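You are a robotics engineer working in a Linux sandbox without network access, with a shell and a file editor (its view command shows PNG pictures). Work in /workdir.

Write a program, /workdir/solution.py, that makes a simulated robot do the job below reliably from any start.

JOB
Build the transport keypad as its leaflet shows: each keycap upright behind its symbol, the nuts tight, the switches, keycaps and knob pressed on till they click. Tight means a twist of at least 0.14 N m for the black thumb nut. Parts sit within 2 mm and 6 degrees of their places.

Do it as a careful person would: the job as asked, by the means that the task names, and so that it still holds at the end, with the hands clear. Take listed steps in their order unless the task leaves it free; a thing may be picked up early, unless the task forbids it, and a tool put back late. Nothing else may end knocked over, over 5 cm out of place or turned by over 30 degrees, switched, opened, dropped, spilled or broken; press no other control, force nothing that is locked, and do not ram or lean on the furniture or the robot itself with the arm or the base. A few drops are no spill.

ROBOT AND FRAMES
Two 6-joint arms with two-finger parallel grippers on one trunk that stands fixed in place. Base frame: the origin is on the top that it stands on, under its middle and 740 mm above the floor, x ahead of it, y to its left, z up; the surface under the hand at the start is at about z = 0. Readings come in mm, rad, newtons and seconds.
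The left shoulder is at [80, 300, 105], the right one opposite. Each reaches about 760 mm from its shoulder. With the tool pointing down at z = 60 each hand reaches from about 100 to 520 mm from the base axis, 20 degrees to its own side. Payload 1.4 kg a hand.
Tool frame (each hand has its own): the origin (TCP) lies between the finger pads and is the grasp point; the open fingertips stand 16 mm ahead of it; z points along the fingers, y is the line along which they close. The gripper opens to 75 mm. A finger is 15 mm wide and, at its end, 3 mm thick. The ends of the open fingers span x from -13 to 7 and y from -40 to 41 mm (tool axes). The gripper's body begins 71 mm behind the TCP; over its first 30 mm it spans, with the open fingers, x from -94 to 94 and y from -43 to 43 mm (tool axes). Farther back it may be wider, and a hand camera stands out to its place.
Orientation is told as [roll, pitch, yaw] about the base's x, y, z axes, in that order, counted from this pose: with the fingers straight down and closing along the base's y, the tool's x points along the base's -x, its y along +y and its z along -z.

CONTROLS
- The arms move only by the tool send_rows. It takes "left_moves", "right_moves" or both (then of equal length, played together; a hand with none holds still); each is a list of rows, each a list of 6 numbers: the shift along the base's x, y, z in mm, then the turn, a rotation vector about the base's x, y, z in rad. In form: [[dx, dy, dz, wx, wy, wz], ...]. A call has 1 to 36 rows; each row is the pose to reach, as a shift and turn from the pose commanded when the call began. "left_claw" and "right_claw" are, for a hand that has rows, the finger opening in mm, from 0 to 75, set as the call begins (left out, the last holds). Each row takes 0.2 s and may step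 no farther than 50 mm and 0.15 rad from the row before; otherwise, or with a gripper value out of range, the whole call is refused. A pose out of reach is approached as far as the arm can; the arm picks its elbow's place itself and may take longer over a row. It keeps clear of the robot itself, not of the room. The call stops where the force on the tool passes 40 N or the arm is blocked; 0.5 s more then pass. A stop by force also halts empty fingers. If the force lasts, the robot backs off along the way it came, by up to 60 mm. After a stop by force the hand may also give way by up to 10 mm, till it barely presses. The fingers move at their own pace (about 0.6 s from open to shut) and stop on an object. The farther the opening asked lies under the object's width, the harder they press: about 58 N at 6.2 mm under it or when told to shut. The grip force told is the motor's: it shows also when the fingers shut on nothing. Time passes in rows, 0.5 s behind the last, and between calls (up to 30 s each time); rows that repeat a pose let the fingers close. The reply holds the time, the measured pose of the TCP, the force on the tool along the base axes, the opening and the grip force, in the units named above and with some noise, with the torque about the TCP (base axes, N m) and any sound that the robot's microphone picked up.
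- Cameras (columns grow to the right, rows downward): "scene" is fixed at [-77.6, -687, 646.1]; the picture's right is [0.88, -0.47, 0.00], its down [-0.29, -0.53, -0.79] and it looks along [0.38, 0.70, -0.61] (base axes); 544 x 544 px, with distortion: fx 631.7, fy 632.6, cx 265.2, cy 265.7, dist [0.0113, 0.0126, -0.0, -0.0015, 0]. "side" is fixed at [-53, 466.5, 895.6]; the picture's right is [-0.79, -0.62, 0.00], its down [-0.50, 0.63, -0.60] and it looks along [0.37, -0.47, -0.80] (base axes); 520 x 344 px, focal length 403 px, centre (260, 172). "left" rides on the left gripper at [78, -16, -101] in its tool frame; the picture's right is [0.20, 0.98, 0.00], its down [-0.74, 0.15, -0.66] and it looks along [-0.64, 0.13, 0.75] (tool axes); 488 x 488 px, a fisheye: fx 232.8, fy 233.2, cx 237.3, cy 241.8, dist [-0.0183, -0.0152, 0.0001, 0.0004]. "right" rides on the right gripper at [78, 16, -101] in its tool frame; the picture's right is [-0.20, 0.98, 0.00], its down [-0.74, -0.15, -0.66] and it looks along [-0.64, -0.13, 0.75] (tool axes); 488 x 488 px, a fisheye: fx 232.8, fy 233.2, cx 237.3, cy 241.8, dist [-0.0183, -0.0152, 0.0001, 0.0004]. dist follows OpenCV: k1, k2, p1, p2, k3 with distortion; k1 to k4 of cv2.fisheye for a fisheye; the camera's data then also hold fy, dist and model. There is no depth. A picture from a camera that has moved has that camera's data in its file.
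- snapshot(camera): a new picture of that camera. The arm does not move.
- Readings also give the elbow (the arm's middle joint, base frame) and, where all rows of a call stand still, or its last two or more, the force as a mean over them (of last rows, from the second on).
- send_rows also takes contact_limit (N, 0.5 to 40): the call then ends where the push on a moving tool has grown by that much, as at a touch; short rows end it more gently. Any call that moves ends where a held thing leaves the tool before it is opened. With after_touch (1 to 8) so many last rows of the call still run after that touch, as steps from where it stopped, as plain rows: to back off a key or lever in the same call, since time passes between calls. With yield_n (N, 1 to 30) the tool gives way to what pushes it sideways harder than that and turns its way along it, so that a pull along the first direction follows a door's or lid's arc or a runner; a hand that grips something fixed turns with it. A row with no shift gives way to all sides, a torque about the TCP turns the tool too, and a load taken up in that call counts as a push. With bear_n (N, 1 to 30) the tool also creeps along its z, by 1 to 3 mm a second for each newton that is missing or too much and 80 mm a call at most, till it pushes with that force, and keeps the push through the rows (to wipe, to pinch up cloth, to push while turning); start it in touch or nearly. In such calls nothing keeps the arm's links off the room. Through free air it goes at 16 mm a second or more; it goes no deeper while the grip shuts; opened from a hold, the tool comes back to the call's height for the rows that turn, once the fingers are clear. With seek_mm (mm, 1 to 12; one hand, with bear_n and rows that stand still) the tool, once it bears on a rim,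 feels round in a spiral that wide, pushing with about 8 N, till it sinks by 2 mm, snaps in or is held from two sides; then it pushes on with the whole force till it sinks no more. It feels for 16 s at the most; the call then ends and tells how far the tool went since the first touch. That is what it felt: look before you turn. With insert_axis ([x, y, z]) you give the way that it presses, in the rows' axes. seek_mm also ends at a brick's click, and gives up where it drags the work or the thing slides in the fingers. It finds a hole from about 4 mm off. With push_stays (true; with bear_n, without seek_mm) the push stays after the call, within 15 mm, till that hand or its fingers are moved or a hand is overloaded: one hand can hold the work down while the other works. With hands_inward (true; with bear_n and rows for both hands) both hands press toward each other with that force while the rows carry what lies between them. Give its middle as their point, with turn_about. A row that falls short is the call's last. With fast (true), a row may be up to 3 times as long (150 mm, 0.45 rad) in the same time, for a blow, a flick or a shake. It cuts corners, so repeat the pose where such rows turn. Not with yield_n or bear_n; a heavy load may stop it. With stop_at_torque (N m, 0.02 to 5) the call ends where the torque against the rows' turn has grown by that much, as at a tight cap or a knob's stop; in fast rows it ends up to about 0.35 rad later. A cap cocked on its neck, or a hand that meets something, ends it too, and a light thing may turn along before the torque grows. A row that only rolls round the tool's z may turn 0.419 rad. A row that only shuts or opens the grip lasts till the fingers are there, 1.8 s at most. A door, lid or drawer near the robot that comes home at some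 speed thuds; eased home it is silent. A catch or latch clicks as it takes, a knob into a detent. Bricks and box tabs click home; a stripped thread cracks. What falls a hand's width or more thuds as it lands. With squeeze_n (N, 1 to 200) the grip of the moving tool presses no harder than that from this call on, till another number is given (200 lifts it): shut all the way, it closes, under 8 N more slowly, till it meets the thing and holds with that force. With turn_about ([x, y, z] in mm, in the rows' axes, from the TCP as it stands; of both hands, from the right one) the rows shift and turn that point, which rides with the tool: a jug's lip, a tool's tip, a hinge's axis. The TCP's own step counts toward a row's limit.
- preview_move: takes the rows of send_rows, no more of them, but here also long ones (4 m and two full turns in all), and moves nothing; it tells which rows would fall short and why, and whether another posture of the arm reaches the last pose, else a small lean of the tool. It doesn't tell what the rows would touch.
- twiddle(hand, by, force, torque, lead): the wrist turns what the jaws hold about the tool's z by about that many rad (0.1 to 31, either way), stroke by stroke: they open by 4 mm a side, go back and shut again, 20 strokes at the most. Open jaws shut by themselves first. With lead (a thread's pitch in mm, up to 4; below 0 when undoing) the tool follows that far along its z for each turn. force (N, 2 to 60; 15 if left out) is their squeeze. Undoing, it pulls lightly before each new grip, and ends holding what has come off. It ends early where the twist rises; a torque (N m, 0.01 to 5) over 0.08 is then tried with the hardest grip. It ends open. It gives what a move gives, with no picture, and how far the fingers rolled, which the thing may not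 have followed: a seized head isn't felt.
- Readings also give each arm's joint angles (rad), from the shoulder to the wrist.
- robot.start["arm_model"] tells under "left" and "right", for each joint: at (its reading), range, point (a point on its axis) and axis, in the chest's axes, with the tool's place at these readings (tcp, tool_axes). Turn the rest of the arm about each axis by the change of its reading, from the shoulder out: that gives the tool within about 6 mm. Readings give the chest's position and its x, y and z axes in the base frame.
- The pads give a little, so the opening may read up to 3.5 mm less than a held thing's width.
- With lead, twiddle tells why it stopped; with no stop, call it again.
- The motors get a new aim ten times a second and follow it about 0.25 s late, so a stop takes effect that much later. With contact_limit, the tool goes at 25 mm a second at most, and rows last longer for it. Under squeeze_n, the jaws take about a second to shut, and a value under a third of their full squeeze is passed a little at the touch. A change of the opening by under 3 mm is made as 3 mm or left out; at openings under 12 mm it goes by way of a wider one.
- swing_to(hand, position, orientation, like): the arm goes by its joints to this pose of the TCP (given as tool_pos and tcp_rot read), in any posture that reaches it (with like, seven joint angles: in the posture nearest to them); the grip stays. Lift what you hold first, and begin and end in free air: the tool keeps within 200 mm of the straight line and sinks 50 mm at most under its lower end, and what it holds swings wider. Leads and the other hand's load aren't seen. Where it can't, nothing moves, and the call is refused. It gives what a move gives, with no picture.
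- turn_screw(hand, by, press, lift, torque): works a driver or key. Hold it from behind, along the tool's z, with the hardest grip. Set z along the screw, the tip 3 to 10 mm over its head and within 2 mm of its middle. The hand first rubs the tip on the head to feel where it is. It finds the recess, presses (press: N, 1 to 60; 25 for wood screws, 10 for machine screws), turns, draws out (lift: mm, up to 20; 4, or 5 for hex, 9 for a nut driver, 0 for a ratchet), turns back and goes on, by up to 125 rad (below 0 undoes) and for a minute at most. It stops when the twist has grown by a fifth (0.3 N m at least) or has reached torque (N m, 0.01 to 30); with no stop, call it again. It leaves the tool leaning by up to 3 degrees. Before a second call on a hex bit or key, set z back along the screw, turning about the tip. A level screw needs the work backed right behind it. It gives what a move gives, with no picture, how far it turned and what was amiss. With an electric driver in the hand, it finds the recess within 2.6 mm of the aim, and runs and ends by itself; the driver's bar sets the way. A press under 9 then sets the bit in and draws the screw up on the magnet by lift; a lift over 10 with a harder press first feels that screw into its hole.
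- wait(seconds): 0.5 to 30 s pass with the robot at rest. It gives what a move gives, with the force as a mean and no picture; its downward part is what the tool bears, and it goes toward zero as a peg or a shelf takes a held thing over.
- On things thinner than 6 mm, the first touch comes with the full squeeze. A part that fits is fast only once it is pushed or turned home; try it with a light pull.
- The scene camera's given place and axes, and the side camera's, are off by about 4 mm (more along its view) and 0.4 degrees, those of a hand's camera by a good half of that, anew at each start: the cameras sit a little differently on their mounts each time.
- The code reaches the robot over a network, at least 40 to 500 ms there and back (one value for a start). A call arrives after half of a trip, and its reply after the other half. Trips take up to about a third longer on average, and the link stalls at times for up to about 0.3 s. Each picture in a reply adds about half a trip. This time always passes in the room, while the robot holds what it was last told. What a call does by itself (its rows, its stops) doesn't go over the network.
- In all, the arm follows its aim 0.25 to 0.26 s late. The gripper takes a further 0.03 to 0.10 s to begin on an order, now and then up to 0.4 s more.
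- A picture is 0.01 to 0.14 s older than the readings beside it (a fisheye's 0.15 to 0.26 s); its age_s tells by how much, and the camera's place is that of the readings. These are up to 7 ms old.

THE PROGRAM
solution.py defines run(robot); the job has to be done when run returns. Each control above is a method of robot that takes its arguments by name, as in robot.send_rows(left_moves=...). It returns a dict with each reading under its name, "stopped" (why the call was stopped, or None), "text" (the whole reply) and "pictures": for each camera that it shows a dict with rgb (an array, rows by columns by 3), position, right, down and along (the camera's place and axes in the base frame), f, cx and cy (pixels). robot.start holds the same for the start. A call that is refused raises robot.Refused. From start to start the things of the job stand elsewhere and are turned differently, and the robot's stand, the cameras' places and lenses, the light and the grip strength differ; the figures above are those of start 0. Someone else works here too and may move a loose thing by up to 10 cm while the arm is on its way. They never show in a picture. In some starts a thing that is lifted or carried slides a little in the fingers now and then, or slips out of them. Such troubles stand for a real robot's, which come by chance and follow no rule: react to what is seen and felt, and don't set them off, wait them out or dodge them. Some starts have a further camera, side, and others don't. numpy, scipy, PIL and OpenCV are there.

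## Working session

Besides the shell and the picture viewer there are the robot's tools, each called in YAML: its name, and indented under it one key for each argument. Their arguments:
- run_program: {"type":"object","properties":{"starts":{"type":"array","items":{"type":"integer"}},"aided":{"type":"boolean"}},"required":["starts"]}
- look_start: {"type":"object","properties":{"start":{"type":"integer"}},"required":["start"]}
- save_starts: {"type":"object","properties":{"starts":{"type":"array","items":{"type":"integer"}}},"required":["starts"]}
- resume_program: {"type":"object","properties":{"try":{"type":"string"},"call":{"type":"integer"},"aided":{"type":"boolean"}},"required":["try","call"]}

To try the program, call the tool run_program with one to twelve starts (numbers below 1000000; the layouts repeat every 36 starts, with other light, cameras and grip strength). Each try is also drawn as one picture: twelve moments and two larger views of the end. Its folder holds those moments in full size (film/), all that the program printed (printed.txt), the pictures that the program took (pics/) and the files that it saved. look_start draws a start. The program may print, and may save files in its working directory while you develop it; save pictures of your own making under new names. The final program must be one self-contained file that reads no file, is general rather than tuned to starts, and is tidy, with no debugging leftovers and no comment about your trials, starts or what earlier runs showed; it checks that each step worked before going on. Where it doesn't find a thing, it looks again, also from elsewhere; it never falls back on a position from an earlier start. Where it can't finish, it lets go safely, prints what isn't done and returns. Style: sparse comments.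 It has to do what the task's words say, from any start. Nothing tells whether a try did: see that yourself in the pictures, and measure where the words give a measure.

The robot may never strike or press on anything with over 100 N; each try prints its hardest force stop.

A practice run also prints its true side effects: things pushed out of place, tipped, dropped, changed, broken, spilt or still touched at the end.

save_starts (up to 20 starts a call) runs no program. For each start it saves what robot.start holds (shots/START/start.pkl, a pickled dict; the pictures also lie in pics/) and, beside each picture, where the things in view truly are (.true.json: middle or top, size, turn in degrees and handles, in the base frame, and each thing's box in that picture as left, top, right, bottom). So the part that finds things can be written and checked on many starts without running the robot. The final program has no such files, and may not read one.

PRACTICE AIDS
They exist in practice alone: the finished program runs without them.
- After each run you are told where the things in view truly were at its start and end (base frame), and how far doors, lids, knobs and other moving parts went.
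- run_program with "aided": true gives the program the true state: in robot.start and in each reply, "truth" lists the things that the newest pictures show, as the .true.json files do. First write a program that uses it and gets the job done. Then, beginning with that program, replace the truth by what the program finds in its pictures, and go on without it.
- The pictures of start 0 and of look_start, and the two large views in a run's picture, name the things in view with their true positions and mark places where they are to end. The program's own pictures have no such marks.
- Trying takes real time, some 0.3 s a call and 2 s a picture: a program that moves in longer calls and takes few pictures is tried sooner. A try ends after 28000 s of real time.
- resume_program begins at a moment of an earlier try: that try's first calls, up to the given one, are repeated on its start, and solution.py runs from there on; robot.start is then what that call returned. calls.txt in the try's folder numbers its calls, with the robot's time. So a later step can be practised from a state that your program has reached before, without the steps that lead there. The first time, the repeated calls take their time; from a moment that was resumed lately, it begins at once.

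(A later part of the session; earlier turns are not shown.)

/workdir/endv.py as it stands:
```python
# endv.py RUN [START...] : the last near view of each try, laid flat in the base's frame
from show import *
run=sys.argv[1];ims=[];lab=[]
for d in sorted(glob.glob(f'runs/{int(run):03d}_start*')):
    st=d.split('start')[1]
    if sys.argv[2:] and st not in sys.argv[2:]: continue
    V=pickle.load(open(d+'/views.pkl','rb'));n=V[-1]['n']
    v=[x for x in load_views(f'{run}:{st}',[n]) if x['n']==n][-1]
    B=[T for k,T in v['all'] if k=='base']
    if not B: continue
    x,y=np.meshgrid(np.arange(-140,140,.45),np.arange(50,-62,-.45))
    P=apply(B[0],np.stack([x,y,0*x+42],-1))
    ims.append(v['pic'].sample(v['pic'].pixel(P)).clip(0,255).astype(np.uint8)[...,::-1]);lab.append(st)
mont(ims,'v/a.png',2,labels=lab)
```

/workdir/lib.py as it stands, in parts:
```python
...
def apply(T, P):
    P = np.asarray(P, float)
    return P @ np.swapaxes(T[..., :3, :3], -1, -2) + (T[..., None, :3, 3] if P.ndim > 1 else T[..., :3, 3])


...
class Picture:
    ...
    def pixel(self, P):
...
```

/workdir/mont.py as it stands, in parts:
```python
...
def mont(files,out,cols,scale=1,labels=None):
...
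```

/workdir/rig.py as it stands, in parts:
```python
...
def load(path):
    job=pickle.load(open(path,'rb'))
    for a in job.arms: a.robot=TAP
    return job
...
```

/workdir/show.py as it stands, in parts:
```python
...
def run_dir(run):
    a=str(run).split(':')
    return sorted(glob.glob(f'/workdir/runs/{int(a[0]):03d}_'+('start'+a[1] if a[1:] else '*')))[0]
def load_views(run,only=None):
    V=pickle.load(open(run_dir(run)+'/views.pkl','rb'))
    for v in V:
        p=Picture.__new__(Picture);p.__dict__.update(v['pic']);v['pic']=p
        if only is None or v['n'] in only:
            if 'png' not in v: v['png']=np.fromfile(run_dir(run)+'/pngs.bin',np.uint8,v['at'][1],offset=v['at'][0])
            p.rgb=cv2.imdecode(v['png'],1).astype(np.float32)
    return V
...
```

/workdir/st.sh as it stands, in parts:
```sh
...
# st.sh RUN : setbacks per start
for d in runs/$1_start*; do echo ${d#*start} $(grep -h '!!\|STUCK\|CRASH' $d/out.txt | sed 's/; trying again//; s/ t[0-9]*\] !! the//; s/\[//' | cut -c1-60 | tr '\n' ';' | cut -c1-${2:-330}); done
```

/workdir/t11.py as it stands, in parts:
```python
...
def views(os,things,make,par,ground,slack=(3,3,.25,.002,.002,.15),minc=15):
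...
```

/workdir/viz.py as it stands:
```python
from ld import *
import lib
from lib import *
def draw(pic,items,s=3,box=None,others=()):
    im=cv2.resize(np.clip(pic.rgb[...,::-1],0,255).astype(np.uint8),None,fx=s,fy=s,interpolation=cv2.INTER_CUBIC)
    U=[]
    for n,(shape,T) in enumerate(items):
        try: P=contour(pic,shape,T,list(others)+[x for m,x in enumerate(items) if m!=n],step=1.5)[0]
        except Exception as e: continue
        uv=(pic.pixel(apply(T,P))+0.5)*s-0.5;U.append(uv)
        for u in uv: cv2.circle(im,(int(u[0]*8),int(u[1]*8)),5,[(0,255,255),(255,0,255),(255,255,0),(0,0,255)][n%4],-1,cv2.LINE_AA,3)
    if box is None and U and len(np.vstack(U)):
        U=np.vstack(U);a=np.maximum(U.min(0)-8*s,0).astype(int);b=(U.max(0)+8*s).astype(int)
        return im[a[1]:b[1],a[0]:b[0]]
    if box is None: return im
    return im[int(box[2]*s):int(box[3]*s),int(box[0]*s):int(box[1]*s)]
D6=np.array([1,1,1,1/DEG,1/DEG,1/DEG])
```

```bash
cd /workdir; for s in 327 330 331 336; do echo "--- $s"; grep -h 'DROP\|FOUND\|!!\|STUCK\|CRASH\|tip_over\|move_to' runs/024_start$s/out.txt | sed 's/; trying again//; s/cpu.*//; s/np.float64//g' | cut -c1-150; done
```

```text
--- 327
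[39 t86] == move_to base [235.  30.   0.   0.   0. 150.] 
[146 t227] DROP nut [ 391. -108.   56.]
[146 t227] !! the nut slipped out
[150 t233] FOUND nut [ 389. -105.    8.    0.] 0 [([388.0, -105.0, 15.0], 176.0, 0)]
[532 t776] DROP switch [260. 283.  32.]
[532 t776] !! the switch slipped out
[536 t780] FOUND switch [260. 282.   8.  45.] 0 [([257.0, 283.0, 16.0], 134.0, 0)]
[573 t826] DROP switch [299. 252.  38.]
[573 t826] !! the switch slipped out
[577 t829] FOUND switch [318. 200.   0.   1.] 0 [([316.0, 201.0, 8.0], 2.0, 0)]
[662 t932] DROP switch [381. 157.  55.]
[662 t932] !! the switch slipped out
[666 t935] FOUND switch [380. 156.   0.  58.] 0 [([378.0, 158.0, 8.0], -30.0, 0)]
[710 t994] DROP white [229.  -6.  51.]
[710 t994] !! the white slipped out
[714 t998] FOUND white [198. -58.   0.  66.] 0 [([195.0, -57.0, 5.0], -24.0, 0)]
[755 t1054] DROP red [232.  18.  71.]
[755 t1054] !! the red slipped out
[800 t1144] FOUND red False 0 []
[800 t1144] STUCK the red is not to be found
[873 t1240] DROP grey [302. -23.  73.]
[873 t1240] !! the grey slipped out
[877 t1244] FOUND grey [263. -60.   0. 138.] 0 [([261.0, -58.0, 5.0], 138.0, 0)]
[877 t1244] == move_to grey [180. -40.   0.   0.   0. 120.] 
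[987 t1397] DROP knob [ 348. -168.   70.]
[987 t1397] !! the knob slipped out
[991 t1401] FOUND knob [ 348. -168.    8.   -3.] 0 []
--- 330
[40 t89] == move_to base [235. -90.   0.   0.   0.  10.] 
[50 t106] !! the base slipped out
[54 t108] FOUND base [ 241. -111.    0.   -4.]  [([244.0, -116.0, 20.0], -4.0, 0)]
[54 t108] == move_to base [235. -90.   0.   0.   0.  10.] 
[156 t252] DROP nut [ 124. -108.   55.]
[156 t252] !! the nut slipped out
[200 t356] FOUND nut False 0 [([365.0, -377.0, 15.0], -117.0, 0), ([123.0, -109.0, 43.0], -37.0, 34)]
[200 t356] STUCK the nut is not to be found
[403 t643] DROP switch [192. -66.  43.]
[403 t643] !! the switch slipped out
[407 t646] FOUND switch [129. -25.  -0.  42.] 1 [([134.0, -27.0, 8.0], 131.0, 72)]
[407 t646] == tip_over switch 
[430 t682] FOUND switch [300. 101.   8.  59.] 0 [([306.0, 95.0, 16.0], -31.0, 0)]
[437 t693] !! the switch is not held right
[441 t697] FOUND switch [300. 101.   8.  60.] 0 [([306.0, 95.0, 16.0], -31.0, 0)]
[532 t813] DROP switch [180.  15.  40.]
[532 t813] !! the switch slipped out
[536 t818] FOUND switch [178.  14.   8.  56.] 0 [([183.0, 10.0, 16.0], -34.0, 0)]
[572 t868] DROP switch [191.  54.  39.]
[572 t868] !! the switch slipped out
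[576 t873] FOUND switch [191.  52.   8.   6.] 0 [([196.0, 50.0, 16.0], -86.0, 0)]
[685 t1030] DROP white [219. -90.  69.]
[685 t1030] !! the white slipped out
[727 t1131] FOUND white False 0 [([218.0, -98.0, 43.0], -63.0, 13)]
[727 t1131] STUCK the white is not to be found
[742 t1152] DROP purple [ 329. -143.   48.]
[742 t1152] !! the purple slipped out
[746 t1155] FOUND purple [ 329. -143.    0.   -7.] 0 []
[802 t1230] DROP blue [ 284. -409.   67.]
[802 t1230] !! the blue slipped out
[806 t1232] FOUND blue [ 288. -401.    8.  -88.] 0 [([282.0, -408.0, 13.0], -89.0, 0)]
[832 t1264] == move_to grey [ 240. -420.    8.    0.    0.  -30.] 
--- 331
[39 t104] == move_to base [ 190.  -15.    0.   -0.   -0. -130.] 
[278 t566] DROP nut [332. -46.  55.]
[278 t566] !! the nut slipped out
[282 t570] FOUND nut [331. -44.   0.  -1.] 0 [([334.0, -44.0, 7.0], 113.0, 0)]
[428 t874] DROP switch [324. 171.  56.]
[428 t874] !! the switch slipped out
[432 t878] FOUND switch [323. 171.   0.   1.] 0 [([327.0, 172.0, 8.0], -179.0, 0)]
[614 t1203] DROP switch [261. 235.  36.]
[614 t1203] !! the switch slipped out
[655 t1332] FOUND switch False 0 [([192.0, -15.0, 27.0], -130.0, 0), ([248.0, 52.0, 31.0], 140.0, 0), ([233.0, 34.0, 31.0], 50.0, 0), ([174.0, -37.0, 
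[655 t1332] STUCK the switch is not to be found
[711 t1418] !! the purple does not go on
[785 t1524] !! the purple does not go on
[855 t1624] !! the purple does not go on
[924 t1724] !! the purple does not go on
[999 t1831] !! the purple does not go on
[1079 t1944] !! the purple does not go on
[1146 t2041] !! the purple does not go on
[1221 t2149] !! the purple does not go on
[1222 t2151] STUCK the purple could not be fitted
[1330 t2328] DROP green [ 248. -255.   69.]
[1330 t2328] !! the green slipped out
[1334 t2334] FOUND green [ 257. -223.    8. -102.] 0 [([261.0, -224.0, 13.0], -102.0, 0)]
[1423 t2492] DROP knob [192. -86.  52.]
[1423 t2492] !! the knob slipped out
[1427 t2495] FOUND knob [197. -89.   8.   2.] 0 []
[1533 t2641] !! the knob does not go on
[1640 t2787] !! the knob does not go on
[1751 t2939] !! the knob does not go on
[1853 t3078] !! the knob does not go on
[1868 t3105] !! the knob lies otherwise than thought
[1869 t3108] == tip_over knob 
[1872 t3120] !! the knob is not where it was
[1876 t3126] FOUND knob [194. -97.   0.   3.] 0 []
[1876 t3126] == move_to knob None 
[1876 t3126] !! no way to move the knob
[1877 t3129] STUCK the knob could not be fitted
--- 336
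[39 t94] == move_to base [250.  60.   0.   0.   0.  10.] 
[143 t261] DROP nut [260.  20.  54.]
[143 t261] !! the nut slipped out
[147 t264] FOUND nut [304.  23.   0. -78.] 1 [([305.0, 33.0, 11.0], 15.0, 90)]
[147 t264] == tip_over nut 
[172 t302] FOUND nut [ 357. -239.    8.    4.] 0 [([363.0, -227.0, 15.0], 47.0, 0)]
[455 t688] == move_to nut [280. -20.   8.   0.   0.   0.] 
[466 t706] DROP nut [341. -49.  27.]
[466 t706] !! the nut slipped out
[470 t712] FOUND nut [341. -49.   8.  -3.] 0 [([342.0, -38.0, 17.0], -169.0, 23)]
[485 t737] !! the nut is not held right
[489 t743] FOUND nut [340. -47.   8.  -3.] 0 [([341.0, -34.0, 17.0], -170.0, 23)]
[611 t886] !! the nut does not go on
[811 t1207] DROP switch [327. 171.  50.]
[811 t1207] !! the switch slipped out
[815 t1212] FOUND switch [327. 172.   0.  35.] 0 [([324.0, 184.0, 8.0], -143.0, 0)]
[875 t1293] !! the switch is not held right
[879 t1297] FOUND switch [247. 569.   8.  -5.] 0 [([234.0, 580.0, 16.0], -94.0, 0)]
[895 t1318] DROP switch [281. 496.  33.]
[895 t1318] !! the switch slipped out
[899 t1320] FOUND switch [280. 494.   8.  -3.] 0 [([269.0, 506.0, 16.0], -92.0, 0)]
[969 t1412] !! the switch slipped out
[973 t1417] FOUND switch [274. 185.   0.  81.] 0 [([271.0, 196.0, 8.0], -8.0, 0)]
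[1010 t1472] DROP switch [395. 416.  55.]
[1010 t1472] !! the switch slipped out
[1014 t1475] FOUND switch [394. 414.   8.  41.] 0 [([386.0, 428.0, 16.0], -137.0, 0)]
[1014 t1475] == move_to switch None 
[1014 t1475] !! no way to move the switch
[1015 t1478] == move_to switch None 
[1015 t1478] !! no way to move the switch
[1016 t1478] == move_to switch None 
[1016 t1478] !! no way to move the switch
[1017 t1480] == move_to switch None 
[1017 t1480] !! no way to move the switch
[1018 t1480] == move_to switch None 
[1018 t1480] !! no way to move the switch
[1019 t1482] == move_to switch None 
[1019 t1482] !! no way to move the switch
[1020 t1483] == move_to switch None 
[1020 t1483] !! no way to move the switch
[1021 t1484] STUCK the switch could not be fitted
[1029 t1501] !! the white slipped out
[1074 t1607] FOUND white False 0 [([237.0, 58.0, 38.0], -166.0, 40)]
[1074 t1607] STUCK the white is not to be found
[1172 t1744] !! the grey does not go on
[1240 t1828] !! the grey does not go on
[1313 t1917] !! the grey does not go on
[1376 t1996] !! the grey does not go on
[1451 t2086] !! the grey does not go on
[1516 t2167] !! the grey does not go on
[1587 t2253] !! the grey does not go on
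[1657 t2340] !! the grey does not go on
[1658 t2341] STUCK the grey could not be fitted
[1679 t2374] DROP purple [319.  -8.  70.]
[1679 t2374] !! the purple slipped out
[1683 t2377] FOUND purple [316.  -7.   8.   2.] 0 []
[1717 t2432] DROP blue [ 302. -117.   29.]
[1717 t2432] !! the blue slipped out
[1721 t2437] FOUND blue [ 301. -117.    8.  -87.] 0 [([305.0, -108.0, 13.0], -85.0, 0)]
```

```bash
cd /workdir && f() { awk -v a=$2 -v b=$3 '{n=substr($1,2)+0} n>=a&&n<=b' runs/$1/out.txt; }; cat > t53.py <<'E'
from show import *
ims=[];lab=[]
for run,n0,p in(('24:327',756,(232,18,30)),('24:330',157,(122,-106,40)),('24:330',686,(215,-93,40)),('24:331',615,(260,262,15)),('24:331',1424,(197,-89,15)),('24:336',1011,(394,414,15)),('24:336',1030,(237,48,38)),('24:336',467,(341,-49,15))):
    V=pickle.load(open(run_dir(run)+'/views.pkl','rb'));ns=[v['n'] for v in V if v['n']>n0][:2]
    for v in load_views(run,ns):
        if v['n'] in ns:
            u=v['pic'].pixel(apply(inv(v['C']),np.array(p,float))).astype(int);u=np.clip(u,95,392)
            ims.append(draw(v['pic'],[],2,(u[0]-95,u[0]+95,u[1]-95,u[1]+95)));lab.append(f"{run} {v['n']}")
mont(ims,'v/a.png',4,1,lab)
E
python3 t53.py
```

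```text
(no output)
```

View /workdir/v/a.png

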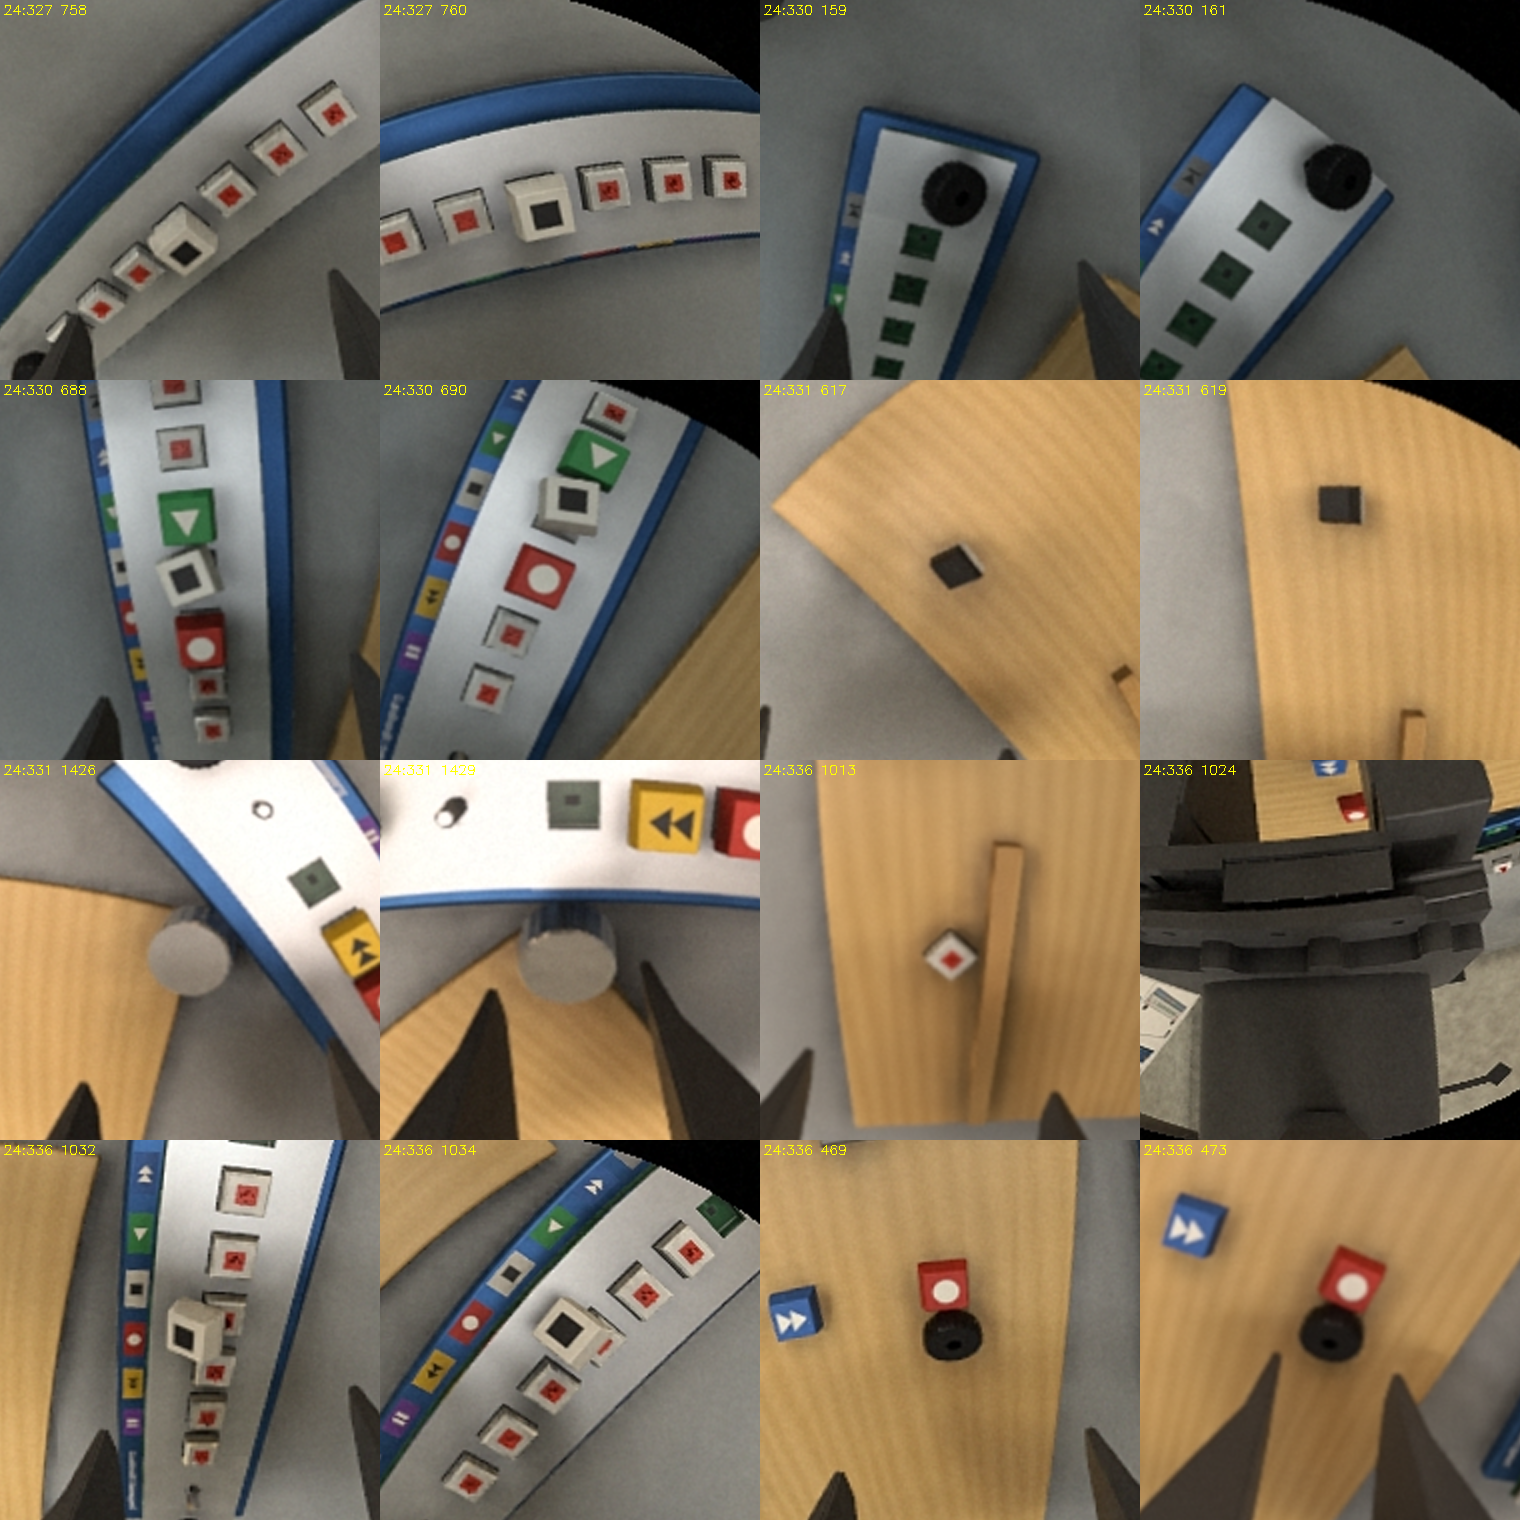

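```bash
cd /workdir && f() { awk -v a=$2 -v b=$3 '{n=substr($1,2)+0} n>=a&&n<=b' runs/$1/out.txt | cut -c1-${4:-150}; }; f 024_start331 1427 1475 | grep -v 'route\|fit tray\|fit base\|fit rack'| head -70; grep -h "lowered knob" runs/024_start331/out.txt | cut -c1-100 | head -30
```

```text
[1427 t2495] FOUND knob [197. -89.   8.   2.] 0 []
[1427 t2495] == fit_on knob cpu125
[1427 t2495] == pick right knob ((22), (0)) cpu125
[1428 t2501] r 11 {'claw': 44.7} [197.4 -90.   52.6] y-27.7 t0.2 F [-0.9 -0.8  0.2] Tz 0.01 w 44.50 0.00
[1429 t2501] # spot [197. -90.   8.] -0.03 (array([31., 31., 16.]), array([nan, nan, nan])) -1.33
[1429 t2501] # unlike knob [0.17]
[1429 t2501]   fit knob 0.47 31 s4 [ 0.62 -0.96 -1.3   0.93  0.49 -1.56] sd [0.38 0.31 0.27] 0.02s
[1430 t2504] r 5  [197.4 -89.6  38.6] y-29.2 t0.3 F [0.5 0.6 0.4] Tz 0.01 w 44.50 0.10
[1431 t2504]   fit knob 0.61 42 s12 [ 0.7  -1.14 -1.42  1.84  0.93 -0.96] sd [0.27 0.24 0.23] 0.02s
[1432 t2506] r 1  [197.  -90.2  29.1] y-29.8 t0.1 F [-1.4  0.3  0.1] Tz 0.04 w 44.50 0.10
[1433 t2508] r 1  [197.1 -90.3  29.2] y-29.8 t0.1 F [0.  0.3 0.4] Tz 0.03 w 44.50 0.00
[1434 t2509] r 1  [197.7 -91.4  29.5] y-30.1 t0.2 F [ 0.   0.6 -1. ] Tz 0.02 w 44.50 0.10
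[1435 t2510] r 1  [198.  -90.4  29.7] y-30.5 t0.2 F [-1.  -0.8 -1.1] Tz 0.02 w 44.50 0.10
[1436 t2513] r 6 {'n': 40, 'claw': 0.0} [198.2 -90.3  29.6] y-30.8 t0.3 F [-0.4 -0.5  0.2] Tz 0.04 w 30.80 34.60
[1436 t2513] # grip knob 0.10 [-0.85  0.35  0.42  0.22  0.12  0.74]
[1437 t2518] r 18  [138.  -76.5  72.4] y49.0 t0.3 F [0.3 0.9 0.7] Tz -0.08 w 30.80 34.40
[1438 t2518]   fit board 0.89 41 s0 [ 0.14  0.03  0.04 -0.01  0.02  0.03] sd [0.28 0.19 0.34] 0.06s
[1438 t2518]   fit knob 0.43 21 s6 [ 0.86 -0.6  -0.1   0.9   1.59 -0.01] sd [0.41 0.28 0.47] 0.04s
[1439 t2520] r 1  [135.1 -78.4  62. ] y49.9 t0.0 F [ 1.2  0.6 -0.3] Tz -0.02 w 30.80 34.60
[1440 t2521] r 1  [135.6 -78.4  63.4] y50.1 t0.4 F [ 0.   0.2 -1.1] Tz -0.02 w 30.80 35.00
[1441 t2522] r 1  [135.5 -78.3  63.4] y50.1 t0.4 F [ 0.1  0.4 -1.6] Tz -0.02 w 30.80 34.70
[1442 t2523] r 1  [135.9 -78.2  63.9] y50.1 t0.6 F [-0.1 -0.1 -1. ] Tz -0.04 w 30.80 34.80
[1443 t2525] r 1  [136.8 -76.2  63.4] y50.1 t1.1 F [0.1 0.4 1. ] Tz -0.01 w 30.80 34.80
[1444 t2526] r 1  [136.2 -76.2  62. ] y50.2 t1.0 F [0.3 0.3 0.4] Tz 0.03 w 30.80 34.80
[1445 t2527] r 1  [135.8 -77.4  59.3] y50.1 t0.9 F [ 1.1 -0.5  1. ] Tz 0.03 w 30.80 35.10
[1446 t2528] r 1  [135.5 -77.5  59.1] y50.1 t0.7 F [-2.6 -2.5 -0.1] Tz 0.00 w 30.80 34.20
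[1447 t2530] r 1  [136.  -77.4  58.8] y50.1 t0.8 F [-1.   0.2  5.2] Tz -0.06 w 30.80 34.30
[1447 t2530] # lowered knob 7.50 [-0.15 -0.32] [0. 0.] False
[1448 t2531] r 3  [136.1 -76.9  65.3] y50.2 t0.6 F [ 0.3 -0.5 -0.1] Tz 0.01 w 30.80 33.70
[1449 t2533] r 1  [136.4 -77.   65.4] y50.0 t0.7 F [-0.3 -0.5  0.2] Tz 0.01 w 30.80 34.00
[1450 t2534] r 1  [136.1 -79.3  64.4] y50.1 t0.6 F [ 0.2 -0.4 -0.6] Tz 0.03 w 30.80 34.00
[1451 t2535] r 1  [135.8 -79.1  64. ] y50.0 t0.6 F [ 0.  -1.   0.1] Tz 0.04 w 30.80 34.40
[1452 t2536] r 1  [135.7 -79.2  64.1] y50.1 t0.6 F [ 0.6 -0.3  0.4] Tz 0.03 w 30.80 33.70
[1453 t2538] r 1  [135.4 -78.1  63.9] y50.0 t0.6 F [ 2.1  2.2 -0.1] Tz -0.02 w 30.80 34.90
[1454 t2539] r 1  [135.7 -78.   62.2] y49.9 t0.8 F [-1.5  0.8  1.4] Tz -0.01 w 30.80 33.60
[1455 t2540] r 1  [135.5 -78.   60. ] y50.0 t0.8 F [0.6 0.1 0.3] Tz 0.02 w 30.80 34.70
[1456 t2541] r 1  [135.9 -77.7  59.1] y49.9 t0.9 F [0.1 1.4 3. ] Tz 0.01 w 30.80 33.90
[1457 t2542] r 1  [135.7 -77.8  59.2] y49.9 t0.9 F [1.6 1.5 5.1] Tz 0.01 w 30.80 34.40
[1458 t2544] r 1  [135.5 -77.9  58.8] y49.9 t0.9 F [ 1.3 -0.1  7.4] Tz 0.04 w 30.80 33.70
[1458 t2544] # lowered knob 7.43 [ 0.49 -0.35] [0.6 0. ] False
[1459 t2546] r 3  [135.2 -79.   64.9] y50.0 t0.2 F [-0.7 -1.5 -1.7] Tz -0.03 w 30.80 33.60
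[1460 t2547] r 1  [135.8 -78.2  64.8] y50.0 t0.7 F [ 0.  -0.8 -0.5] Tz 0.07 w 30.80 33.80
[1461 t2548] r 1  [135.9 -78.4  64.4] y50.0 t0.6 F [0.3 0.7 0.2] Tz 0.00 w 30.80 33.20
[1462 t2549] r 1  [137.2 -78.7  64.8] y50.1 t0.4 F [-0.7 -1.3 -0.5] Tz -0.04 w 30.80 33.90
[1463 t2550] r 1  [137.3 -77.4  63.7] y50.0 t0.8 F [-0.4 -0.1  0.3] Tz -0.01 w 30.80 33.70
[1464 t2552] r 1  [136.9 -78.8  63. ] y50.0 t0.5 F [ 1.5  2.  -0.4] Tz 0.02 w 30.80 33.60
[1465 t2553] r 1  [136.7 -78.9  63. ] y49.9 t0.5 F [ 0.5  0.1 -1.2] Tz 0.00 w 30.80 33.50
[1466 t2554] r 1  [135.9 -76.8  62.6] y49.9 t0.9 F [ 0.4  0.3 -0.9] Tz 0.01 w 30.80 33.60
[1467 t2555] r 1  [136.1 -77.8  59.8] y50.3 t0.5 F [ 0.1 -0.8 -0.7] Tz 0.00 w 30.80 33.40
[1468 t2557] r 1  [136.2 -77.5  59.3] y50.1 t0.5 F [0.6 1.2 3.2] Tz -0.01 w 30.80 34.20
[1469 t2558] r 1  [136.3 -77.9  59.2] y50.0 t0.6 F [-0.7  0.7  5.4] Tz 0.02 w 30.80 33.70
[1470 t2559] r 1  [136.1 -77.8  58.9] y50.1 t0.6 F [ 1.3  1.4 10.6] Tz 0.06 w 30.80 33.80
[1470 t2559] # lowered knob 7.57 [0.09 0.02] [0.  0.6] False
[1471 t2561] r 3  [135.6 -78.8  64.3] y50.1 t0.3 F [ 0.   0.6 -2.1] Tz 0.02 w 30.80 34.00
[1472 t2563] r 5  [136.9 -77.7  74.3] y50.0 t0.7 F [0.  0.4 0.5] Tz -0.02 w 30.80 33.60
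[1473 t2563]   fit board 0.90 45 s0 [ 0.25 -0.05  0.12  0.02  0.03 -0.04] sd [0.27 0.19 0.34] 0.04s
[1473 t2563]   fit knob 0.55 26 s3 [ 1.03 -0.91 -2.33  0.66  1.5   0.  ] sd [0.37 0.26 0.49] 0.02s
[1474 t2565] r 1  [137.  -78.1  63.7] y49.7 t1.3 F [ 1.7  2.8 -0.1] Tz -0.03 w 30.80 33.40
[1475 t2567] r 1  [136.1 -78.   63.5] y49.9 t1.3 F [1.5 0.4 0.1] Tz 0.02 w 30.80 33.40
[1447 t2530] # lowered knob 7.50 [-0.15 -0.32] [0. 0.] False
[1458 t2544] # lowered knob 7.43 [ 0.49 -0.35] [0.6 0. ] False
[1470 t2559] # lowered knob 7.57 [0.09 0.02] [0.  0.6] False
[1481 t2574] # lowered knob 7.00 [-1.57 -0.01] [-0.9  0.3] False
[1492 t2588] # lowered knob 7.34 [0.25 0.61] [-0.6  0.6] False
[1500 t2598] # lowered knob 7.26 [-0.35  0.37] [-0.6  0.6] False
[1513 t2615] # lowered knob 7.12 [ 0.61 -0.27] [1.2 0.3] False
[1524 t2629] # lowered knob 7.18 [1.18 0.25] [1.5 0.3] False
[1532 t2639] # lowered knob 7.02 [-0.52 -0.72] [-0.9 -0.6] False
[1561 t2685] # lowered knob 6.98 [-0.06 -0.18] [0. 0.] False
[1571 t2698] # lowered knob 6.97 [-0.04  0.27] [0.6 0.3] False
[1581 t2711] # lowered knob 7.42 [ 1.03 -0.52] [0.9 0. ] False
[1590 t2723] # lowered knob 6.99 [-0.85  0.31] [-0.9  0. ] False
[1602 t2738] # lowered knob 7.38 [0.97 0.48] [0.9 0.3] False
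[1610 t2749] # lowered knob 7.14 [-0.66 -0.78] [-0.9 -0.6] False
[1621 t2763] # lowered knob 6.92 [-1.54 -0.53] [-1.5 -0.3] False
[1631 t2776] # lowered knob 7.40 [0.09 1.22] [0.  1.2] False
[1639 t2786] # lowered knob 7.23 [-0.28 -1.12] [ 0.3 -0.9] False
[1670 t2834] # lowered knob 7.15 [0.12 0.1 ] [0. 0.] False
[1677 t2843] # lowered knob 7.02 [-1.35 -0.34] [-0.6  0. ] False
[1687 t2856] # lowered knob 7.05 [-1.13  0.07] [-0.6  0.3] False
[1701 t2874] # lowered knob 7.26 [0.82 0.17] [0.9 0. ] False
[1710 t2885] # lowered knob 7.22 [ 0.11 -0.36] [-0.3 -0.6] False
[1721 t2899] # lowered knob 7.48 [-0.38  0.67] [-0.3  0.6] False
[1732 t2914] # lowered knob 7.21 [ 0.98 -0.92] [ 1.2 -0.6] False
[1740 t2924] # lowered knob 7.04 [-0.52 -1.26] [-0.6 -0.9] False
[1750 t2937] # lowered knob 7.33 [ 1.18 -0.17] [1.8 0. ] False
[1780 t2983] # lowered knob 7.07 [-0.39 -0.58] [0. 0.] False
[1787 t2992] # lowered knob 7.23 [-0.03  0.05] [0.3 0. ] False
[1795 t3002] # lowered knob 7.60 [ 0.96 -0.42] [0.9 0. ] False
```

```bash
cd /workdir && f() { awk -v a=$2 -v b=$3 '{n=substr($1,2)+0} n>=a&&n<=b' runs/$1/out.txt | cut -c1-${4:-170}; }; f 024_start330 430 437; f 024_start336 868 875; python3 endv.py 24 327
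```

```text
[430 t682] FOUND switch [300. 101.   8.  59.] 0 [([306.0, 95.0, 16.0], -31.0, 0)]
[430 t682] == pick left switch ((2), (0)) cpu82
[430 t682] # route 8.18 8.18 30 (0, 500)
[431 t686] l 10 {'claw': 27.1} [299.5 101.3  52. ] y-120.9 t0.6 F [ 2.1 -2.3  0.5] Tz 0.02 w 27.30 0.00
[432 t686]   fit rack 0.74 203 s4 [ 0.58  0.41 -0.24  0.09  0.06  0.15] sd [0.47 0.48 0.44] 0.05s
[432 t686] # spot [300. 101.   8.] -0.01 (array([16., 16., 15.]), array([32, 30, 28])) 61.83
[432 t686] # unlike switch [0.24]
[432 t686]   fit switch 0.82 97 s2 [ 2.45  0.43  4.46  0.06 -0.5   1.2 ] sd [0.35 0.38 0.25] 0.02s
[433 t688] l 5  [300.6  99.6  42.2] y-120.9 t0.5 F [ 0.3 -0.3  0.8] Tz -0.01 w 27.30 0.10
[434 t688]   fit rack 0.74 205 s4 [ 0.47 -0.32 -0.03  0.02  0.12  0.06] sd [0.28 0.28 0.3 ] 0.04s
[434 t688]   fit switch 0.81 103 s3 [ 2.99  0.73  5.04 -0.7   0.15  0.8 ] sd [0.25 0.23 0.22] 0.03s
[435 t689] l 1  [299.2 100.7  31.6] y-120.4 t0.3 F [ 0.6 -0.8  1. ] Tz -0.01 w 27.30 0.00
[436 t692] l 6 {'n': 40, 'claw': 0.0} [299.5 100.5  28.9] y-120.3 t0.3 F [-0.2  0.2 -0. ] Tz -0.06 w 14.50 37.40
[436 t692] # grip switch 1.40 [-0.51 -0.2   2.44  0.13  0.25  0.19]
[437 t693] l 3 {'claw': 27.1} [299.3 100.5  28.7] y-120.3 t0.2 F [ 0.2 -0.4  0.1] Tz 0.03 w 27.50 0.20
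[437 t693] !! the switch is not held right; trying again
[868 t1280]   fit base 0.88 252 s0 [-0.29  0.15 -0.09  0.1   0.07 -0.08] sd [0.57 0.57 0.38] 0.06s
[868 t1280]   fit plate 0.91 270 s2 [0.   0.14 0.19 0.1  0.12 0.  ] sd [0.17 0.14 0.25] 0.04s
[868 t1280]   fit switch 0.80 87 s2 [ 0.31 -1.06  1.06  0.88  0.79 -1.53] sd [0.23 0.23 1.02] 0.03s
[868 t1280] # seated switch True [ 0.06 -0.05 -0.7   0.03  0.03 -0.58]
[868 t1280] == fit_on switch cpu61
[868 t1280] == pick left switch ((0), (0)) cpu61
[868 t1280] # route 3.17 3.17 30 (0, 500)
[869 t1286] l 21 {'claw': 27.1} [246.5 568.4  57.2] y-5.0 t0.3 F [ 0.4 -0.1  0. ] Tz -0.03 w 27.00 0.00
[870 t1286]   fit rack 0.65 150 s2 [-0.25  0.8   0.43  0.1  -0.19  0.1 ] sd [0.57 0.67 0.67] 0.03s
[870 t1286] # unlike switch [0.22]
[870 t1286]   fit switch 0.78 84 s1 [-2.07 -0.51  3.64  0.13 -0.61 -0.05] sd [0.36 0.38 0.37] 0.02s
[871 t1288] l 5  [248.9 570.9  43.3] y-4.8 t0.4 F [0.1 0.2 0.8] Tz -0.02 w 27.00 0.10
[872 t1288]   fit rack 0.62 142 s1 [ 0.32  0.24 -0.03  0.08 -0.08  0.  ] sd [0.31 0.35 0.39] 0.04s
[872 t1288]   fit switch 0.67 76 s1 [-2.12 -0.4   3.44  0.05 -0.28 -1.03] sd [0.27 0.26 0.32] 0.02s
[873 t1290] l 1  [246.6 570.1  30.9] y-5.4 t0.1 F [2.6 1.8 0.8] Tz 0.04 w 27.00 0.10
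[874 t1292] l 6 {'n': 40, 'claw': 0.0} [246.1 569.7  29.4] y-5.2 t0.4 F [0.2 0.  0.3] Tz 0.04 w 14.60 38.50
[874 t1292] # grip switch 1.50 [ 0.94 -1.03  1.92  0.4   0.13  0.01]
[875 t1293] l 3 {'claw': 27.1} [246.1 569.6  29.3] y-5.3 t0.4 F [0.3 0.3 0.2] Tz 0.00 w 27.60 0.10
[875 t1293] !! the switch is not held right; trying again
```

View /workdir/v/a.png

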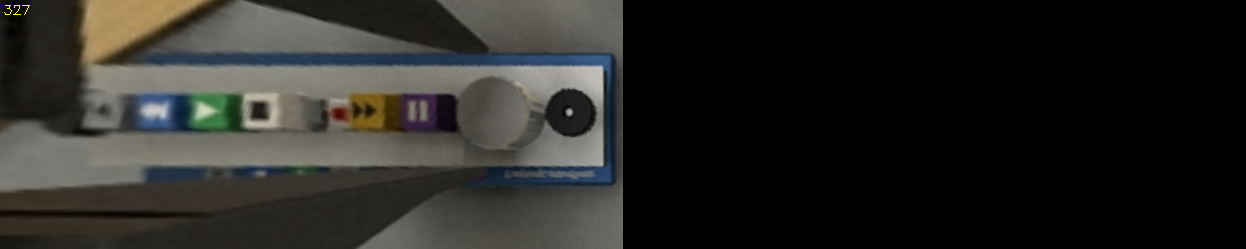

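```bash
cd /workdir && cat endv.py; ls runs/024_start327 runs/024_start327/film; python3 - <<'E'
import re,glob,numpy as np,collections
S=collections.defaultdict(list)
for f in glob.glob('/workdir/runs/02[14]_*/out.txt'):
    for m in re.finditer(r'# grip (\w+) (\S+) \[(.*?)\]',open(f).read()):
        k=m[1] if m[1] in('switch','nut','knob','base','board','plate') else 'cap'
        S[k].append([float(m[2]),*map(float,m[3].split()[:3])])
for k,a in S.items():
    a=np.array(a);print(k,len(a),'dw',np.percentile(a[:,0],[0,5,50,95,100]),'dz',np.percentile(a[:,3],[0,5,50,95,100]).round(1),'dx',np.percentile(abs(a[:,1]),[50,95,100]).round(1))
E
grep -h "lowered knob" runs/021*/out.txt runs/024_start3{27,30,36}/out.txt| awk '{print $6}' | tr '\n' ' '
```

```text
# endv.py RUN [START...] : the last near view of each try, laid flat in the base's frame
from show import *
run=sys.argv[1];ims=[];lab=[]
for d in sorted(glob.glob(f'runs/{int(run):03d}_start*')):
    st=d.split('start')[1]
    if sys.argv[2:] and st not in sys.argv[2:]: continue
    V=pickle.load(open(d+'/views.pkl','rb'));n=V[-1]['n']
    v=[x for x in load_views(f'{run}:{st}',[n]) if x['n']==n][-1]
    B=[T for k,T in v['all'] if k=='base']
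    if not B: continue
    x,y=np.meshgrid(np.arange(-140,140,.45),np.arange(50,-62,-.45))
    P=apply(B[0],np.stack([x,y,0*x+42],-1))
    ims.append(v['pic'].sample(v['pic'].pixel(P)).clip(0,255).astype(np.uint8)[...,::-1]);lab.append(st)
mont(ims,'v/a.png',2,labels=lab)
runs/024_start327:
calls.pkl
calls.txt
film
film.png
out.txt
pics
pngs.bin
printed.txt
solution.py
views.pkl

runs/024_start327/film:
00_0s.png
01_51s.png
02_92s.png
03_146s.png
04_224s.png
05_348s.png
06_481s.png
07_667s.png
08_823s.png
09_1012s.png
10_1188s.png
11_1446s.png
base 18 dw [-0.5 -0.5 -0.4 -0.3 -0.3] dz [-0.2 -0.   0.5  0.9  1. ] dx [0.2 1.  1.1]
board 16 dw [-1.  -1.  -0.8 -0.7 -0.7] dz [-2.1 -1.4 -0.1  1.4  1.6] dx [0.4 1.2 1.5]
plate 17 dw [-0.7 -0.7 -0.5 -0.4 -0.4] dz [-0.9 -0.7  0.3  1.7  1.9] dx [0.5 1.1 1.2]
nut 39 dw [-0.2   0.    0.1   0.41  1.9 ] dz [-2.8 -1.6  0.6  2.2  2.9] dx [0.6 1.2 1.7]
switch 128 dw [-13.1    -7.195   0.      0.2     1.5  ] dz [-2.2 -0.8  0.2  1.3  2.4] dx [0.4 1.1 1.6]
cap 127 dw [-0.9 -0.5  0.1  0.3  0.3] dz [-1.8 -1.   0.3  1.5  3.1] dx [0.3 1.1 1.7]
knob 19 dw [-0.1  -0.01  0.1   0.3   0.3 ] dz [-1.5 -1.2  0.3  1.4  1.8] dx [0.4 1.2 1.7]
0.33 -3.48 -7.08 -3.04 -5.53 -5.49 -5.87 -9.32 -9.16 0.25 -0.64 0.59 0.60 0.73 0.59 0.34 0.25 8.41 -0.19 1.16 1.33 10.49 9.91 1.33 
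```

```bash
cd /workdir && python3 - <<'E'
from show import *
V=pickle.load(open(run_dir('24:327')+'/views.pkl','rb'));ns=[v['n'] for v in V if 756<v['n']<800][:7]
ims=[draw(v['pic'],[],0.8,(0,488,0,488)) for v in load_views('24:327',ns) if v['n'] in ns]
ims.append(cv2.resize(cv2.imread('runs/024_start327/film/11_1446s.png'),(390,390)))
mont(ims,'v/a.png',4,1,ns+['end'])
E
awk '{n=substr($1,2)+0} n>=753&&n<=772' runs/024_start327/out.txt | grep -v 'route\|fit' | cut -c1-130 | head -40
```

```text
[753 t1051] r 19  [233.   17.2  90.8] y-20.8 t0.8 F [-1.2 -0.9 -0.7] Tz -0.01 w 16.40 26.60
[754 t1052] r 2 {'claw': 21.4} [229.2  31.4  90.3] y-31.3 t0.8 F [-2.1 -3.8 -1.8] Tz 0.02 w 21.40 0.10
[755 t1054] r 3 {'claw': 0.0} [229.6  31.4  90.3] y-31.3 t0.9 F [-0.4 -1.1 -0.4] Tz -0.02 w 0.00 0.10
[755 t1054] DROP red [232.  18.  71.]
[755 t1054] !! the red slipped out; trying again
[756 t1055] r 3  [229.8  33.9 104.4] y-31.3 t1.0 F [ 0.3 -1.3 -0.9] Tz 0.00 w 0.00 0.20
[756 t1055] == find red cpu63
[757 t1058] r 11 {'claw': 75.0} [245.   17.9  89. ] y26.6 t11.4 F [0.6 1.5 0.2] Tz -0.01 w 74.90 0.10
[758 t1058] # spot [205. -79.   0.] -0.39 None 77.73
[758 t1058] # spot [119.  43.   0.] -0.01 (array([31., 31., 16.]), array([nan, nan, nan])) -1.64
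[759 t1061] r 7 {'claw': 75.0} [306.7  29.1  92.4] y52.6 t12.0 F [-2.5 -3.5 -1.6] Tz 0.00 w 74.90 0.10
[760 t1061] # spot [271. -81.   0.] -0.30 None 11.83
[760 t1061] # spot [355. -81.   0.] -0.23 None 11.90
[760 t1061] # spot [389. -83.   0.] -0.15 (array([18., 18., 10.]), array([130, 124, 122])) -116.64
[761 t1066] r 13 {'claw': 75.0} [162.7  38.9  84.8] y121.7 t0.2 F [ 0.2  0.9 -0.1] Tz -0.04 w 74.90 0.10
[762 t1066] # spot [205. -81.   0.] -0.28 None -1.70
[762 t1066] # spot [59. 13.  0.] -0.05 (array([21., 21., 12.]), array([32, 30, 28])) 1.14
[763 t1071] r 18 {'claw': 75.0} [248.7  99.9  91. ] y15.6 t11.6 F [-1.6 -2.4 -0.9] Tz 0.00 w 74.90 0.00
[764 t1071] # spot [212. -70.   0.] -0.24 None 0.23
[764 t1071] # spot [202. 206.   0.] -0.29 None 72.27
[764 t1071] # spot [252. 200.   0.] -0.23 None 69.43
[765 t1075] r 9 {'claw': 75.0} [248.  -49.4  83.3] y53.0 t0.2 F [1.6 2.2 0.3] Tz -0.06 w 74.90 0.10
[766 t1075] # unlike grey [0.06 0.17 0.1  0.17]
[766 t1075] # unlike blue [0.12 0.22 0.19 0.23]
[766 t1075] # spot [204. -87.   8.] -0.32 None -1.26
[766 t1075] # spot [244. -81.   0.] -0.23 None 60.49
[767 t1078] r 9 {'claw': 75.0} [213.6  16.1  89. ] y95.9 t0.3 F [-0.9 -3.1 -1.3] Tz -0.04 w 74.90 0.00
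[768 t1078] # spot [205. -83.   8.] -0.30 None -3.12
[768 t1078] # spot [281. -79.   0.] -0.08 (array([31., 31., 16.]), array([nan, nan, nan])) 0.70
[768 t1078] # spot [251. -79.   0.] -0.11 (array([31., 31., 16.]), array([nan, nan, nan])) -1.76
[768 t1078] # spot [ 59. -19.   0.] -0.07 (array([21., 21., 12.]), array([32, 30, 28])) -0.20
[769 t1083] r 12 {'claw': 75.0} [223.2 115.4  90.4] y34.3 t22.6 F [ 0.  -0.3  0.3] Tz 0.00 w 74.90 0.00
[770 t1083] # spot [204. 204.   0.] -0.25 None 20.69
[770 t1083] # spot [ 96. 192.   0.] -0.14 (array([21., 21., 12.]), array([32, 30, 28])) 2.73
[770 t1083] # spot [234. 198.   0.] -0.13 (array([18., 18., 10.]), array([130, 124, 122])) 69.36
[770 t1083] # spot [264. 198.   0.] -0.14 (array([18., 18., 10.]), array([130, 124, 122])) 73.78
[770 t1083] # spot [286. -56.   0.] -0.29 None 0.37
[771 t1087] r 9 {'claw': 75.0} [349.5   1.2  91.6] y45.4 t11.7 F [-1.  -0.4 -0.6] Tz -0.01 w 74.90 0.00
[772 t1087] # spot [279. -83.   0.] -0.34 None -2.08
[772 t1087] # spot [357. -81.   0.] -0.12 (array([31., 31., 16.]), array([nan, nan, nan])) 0.31
```

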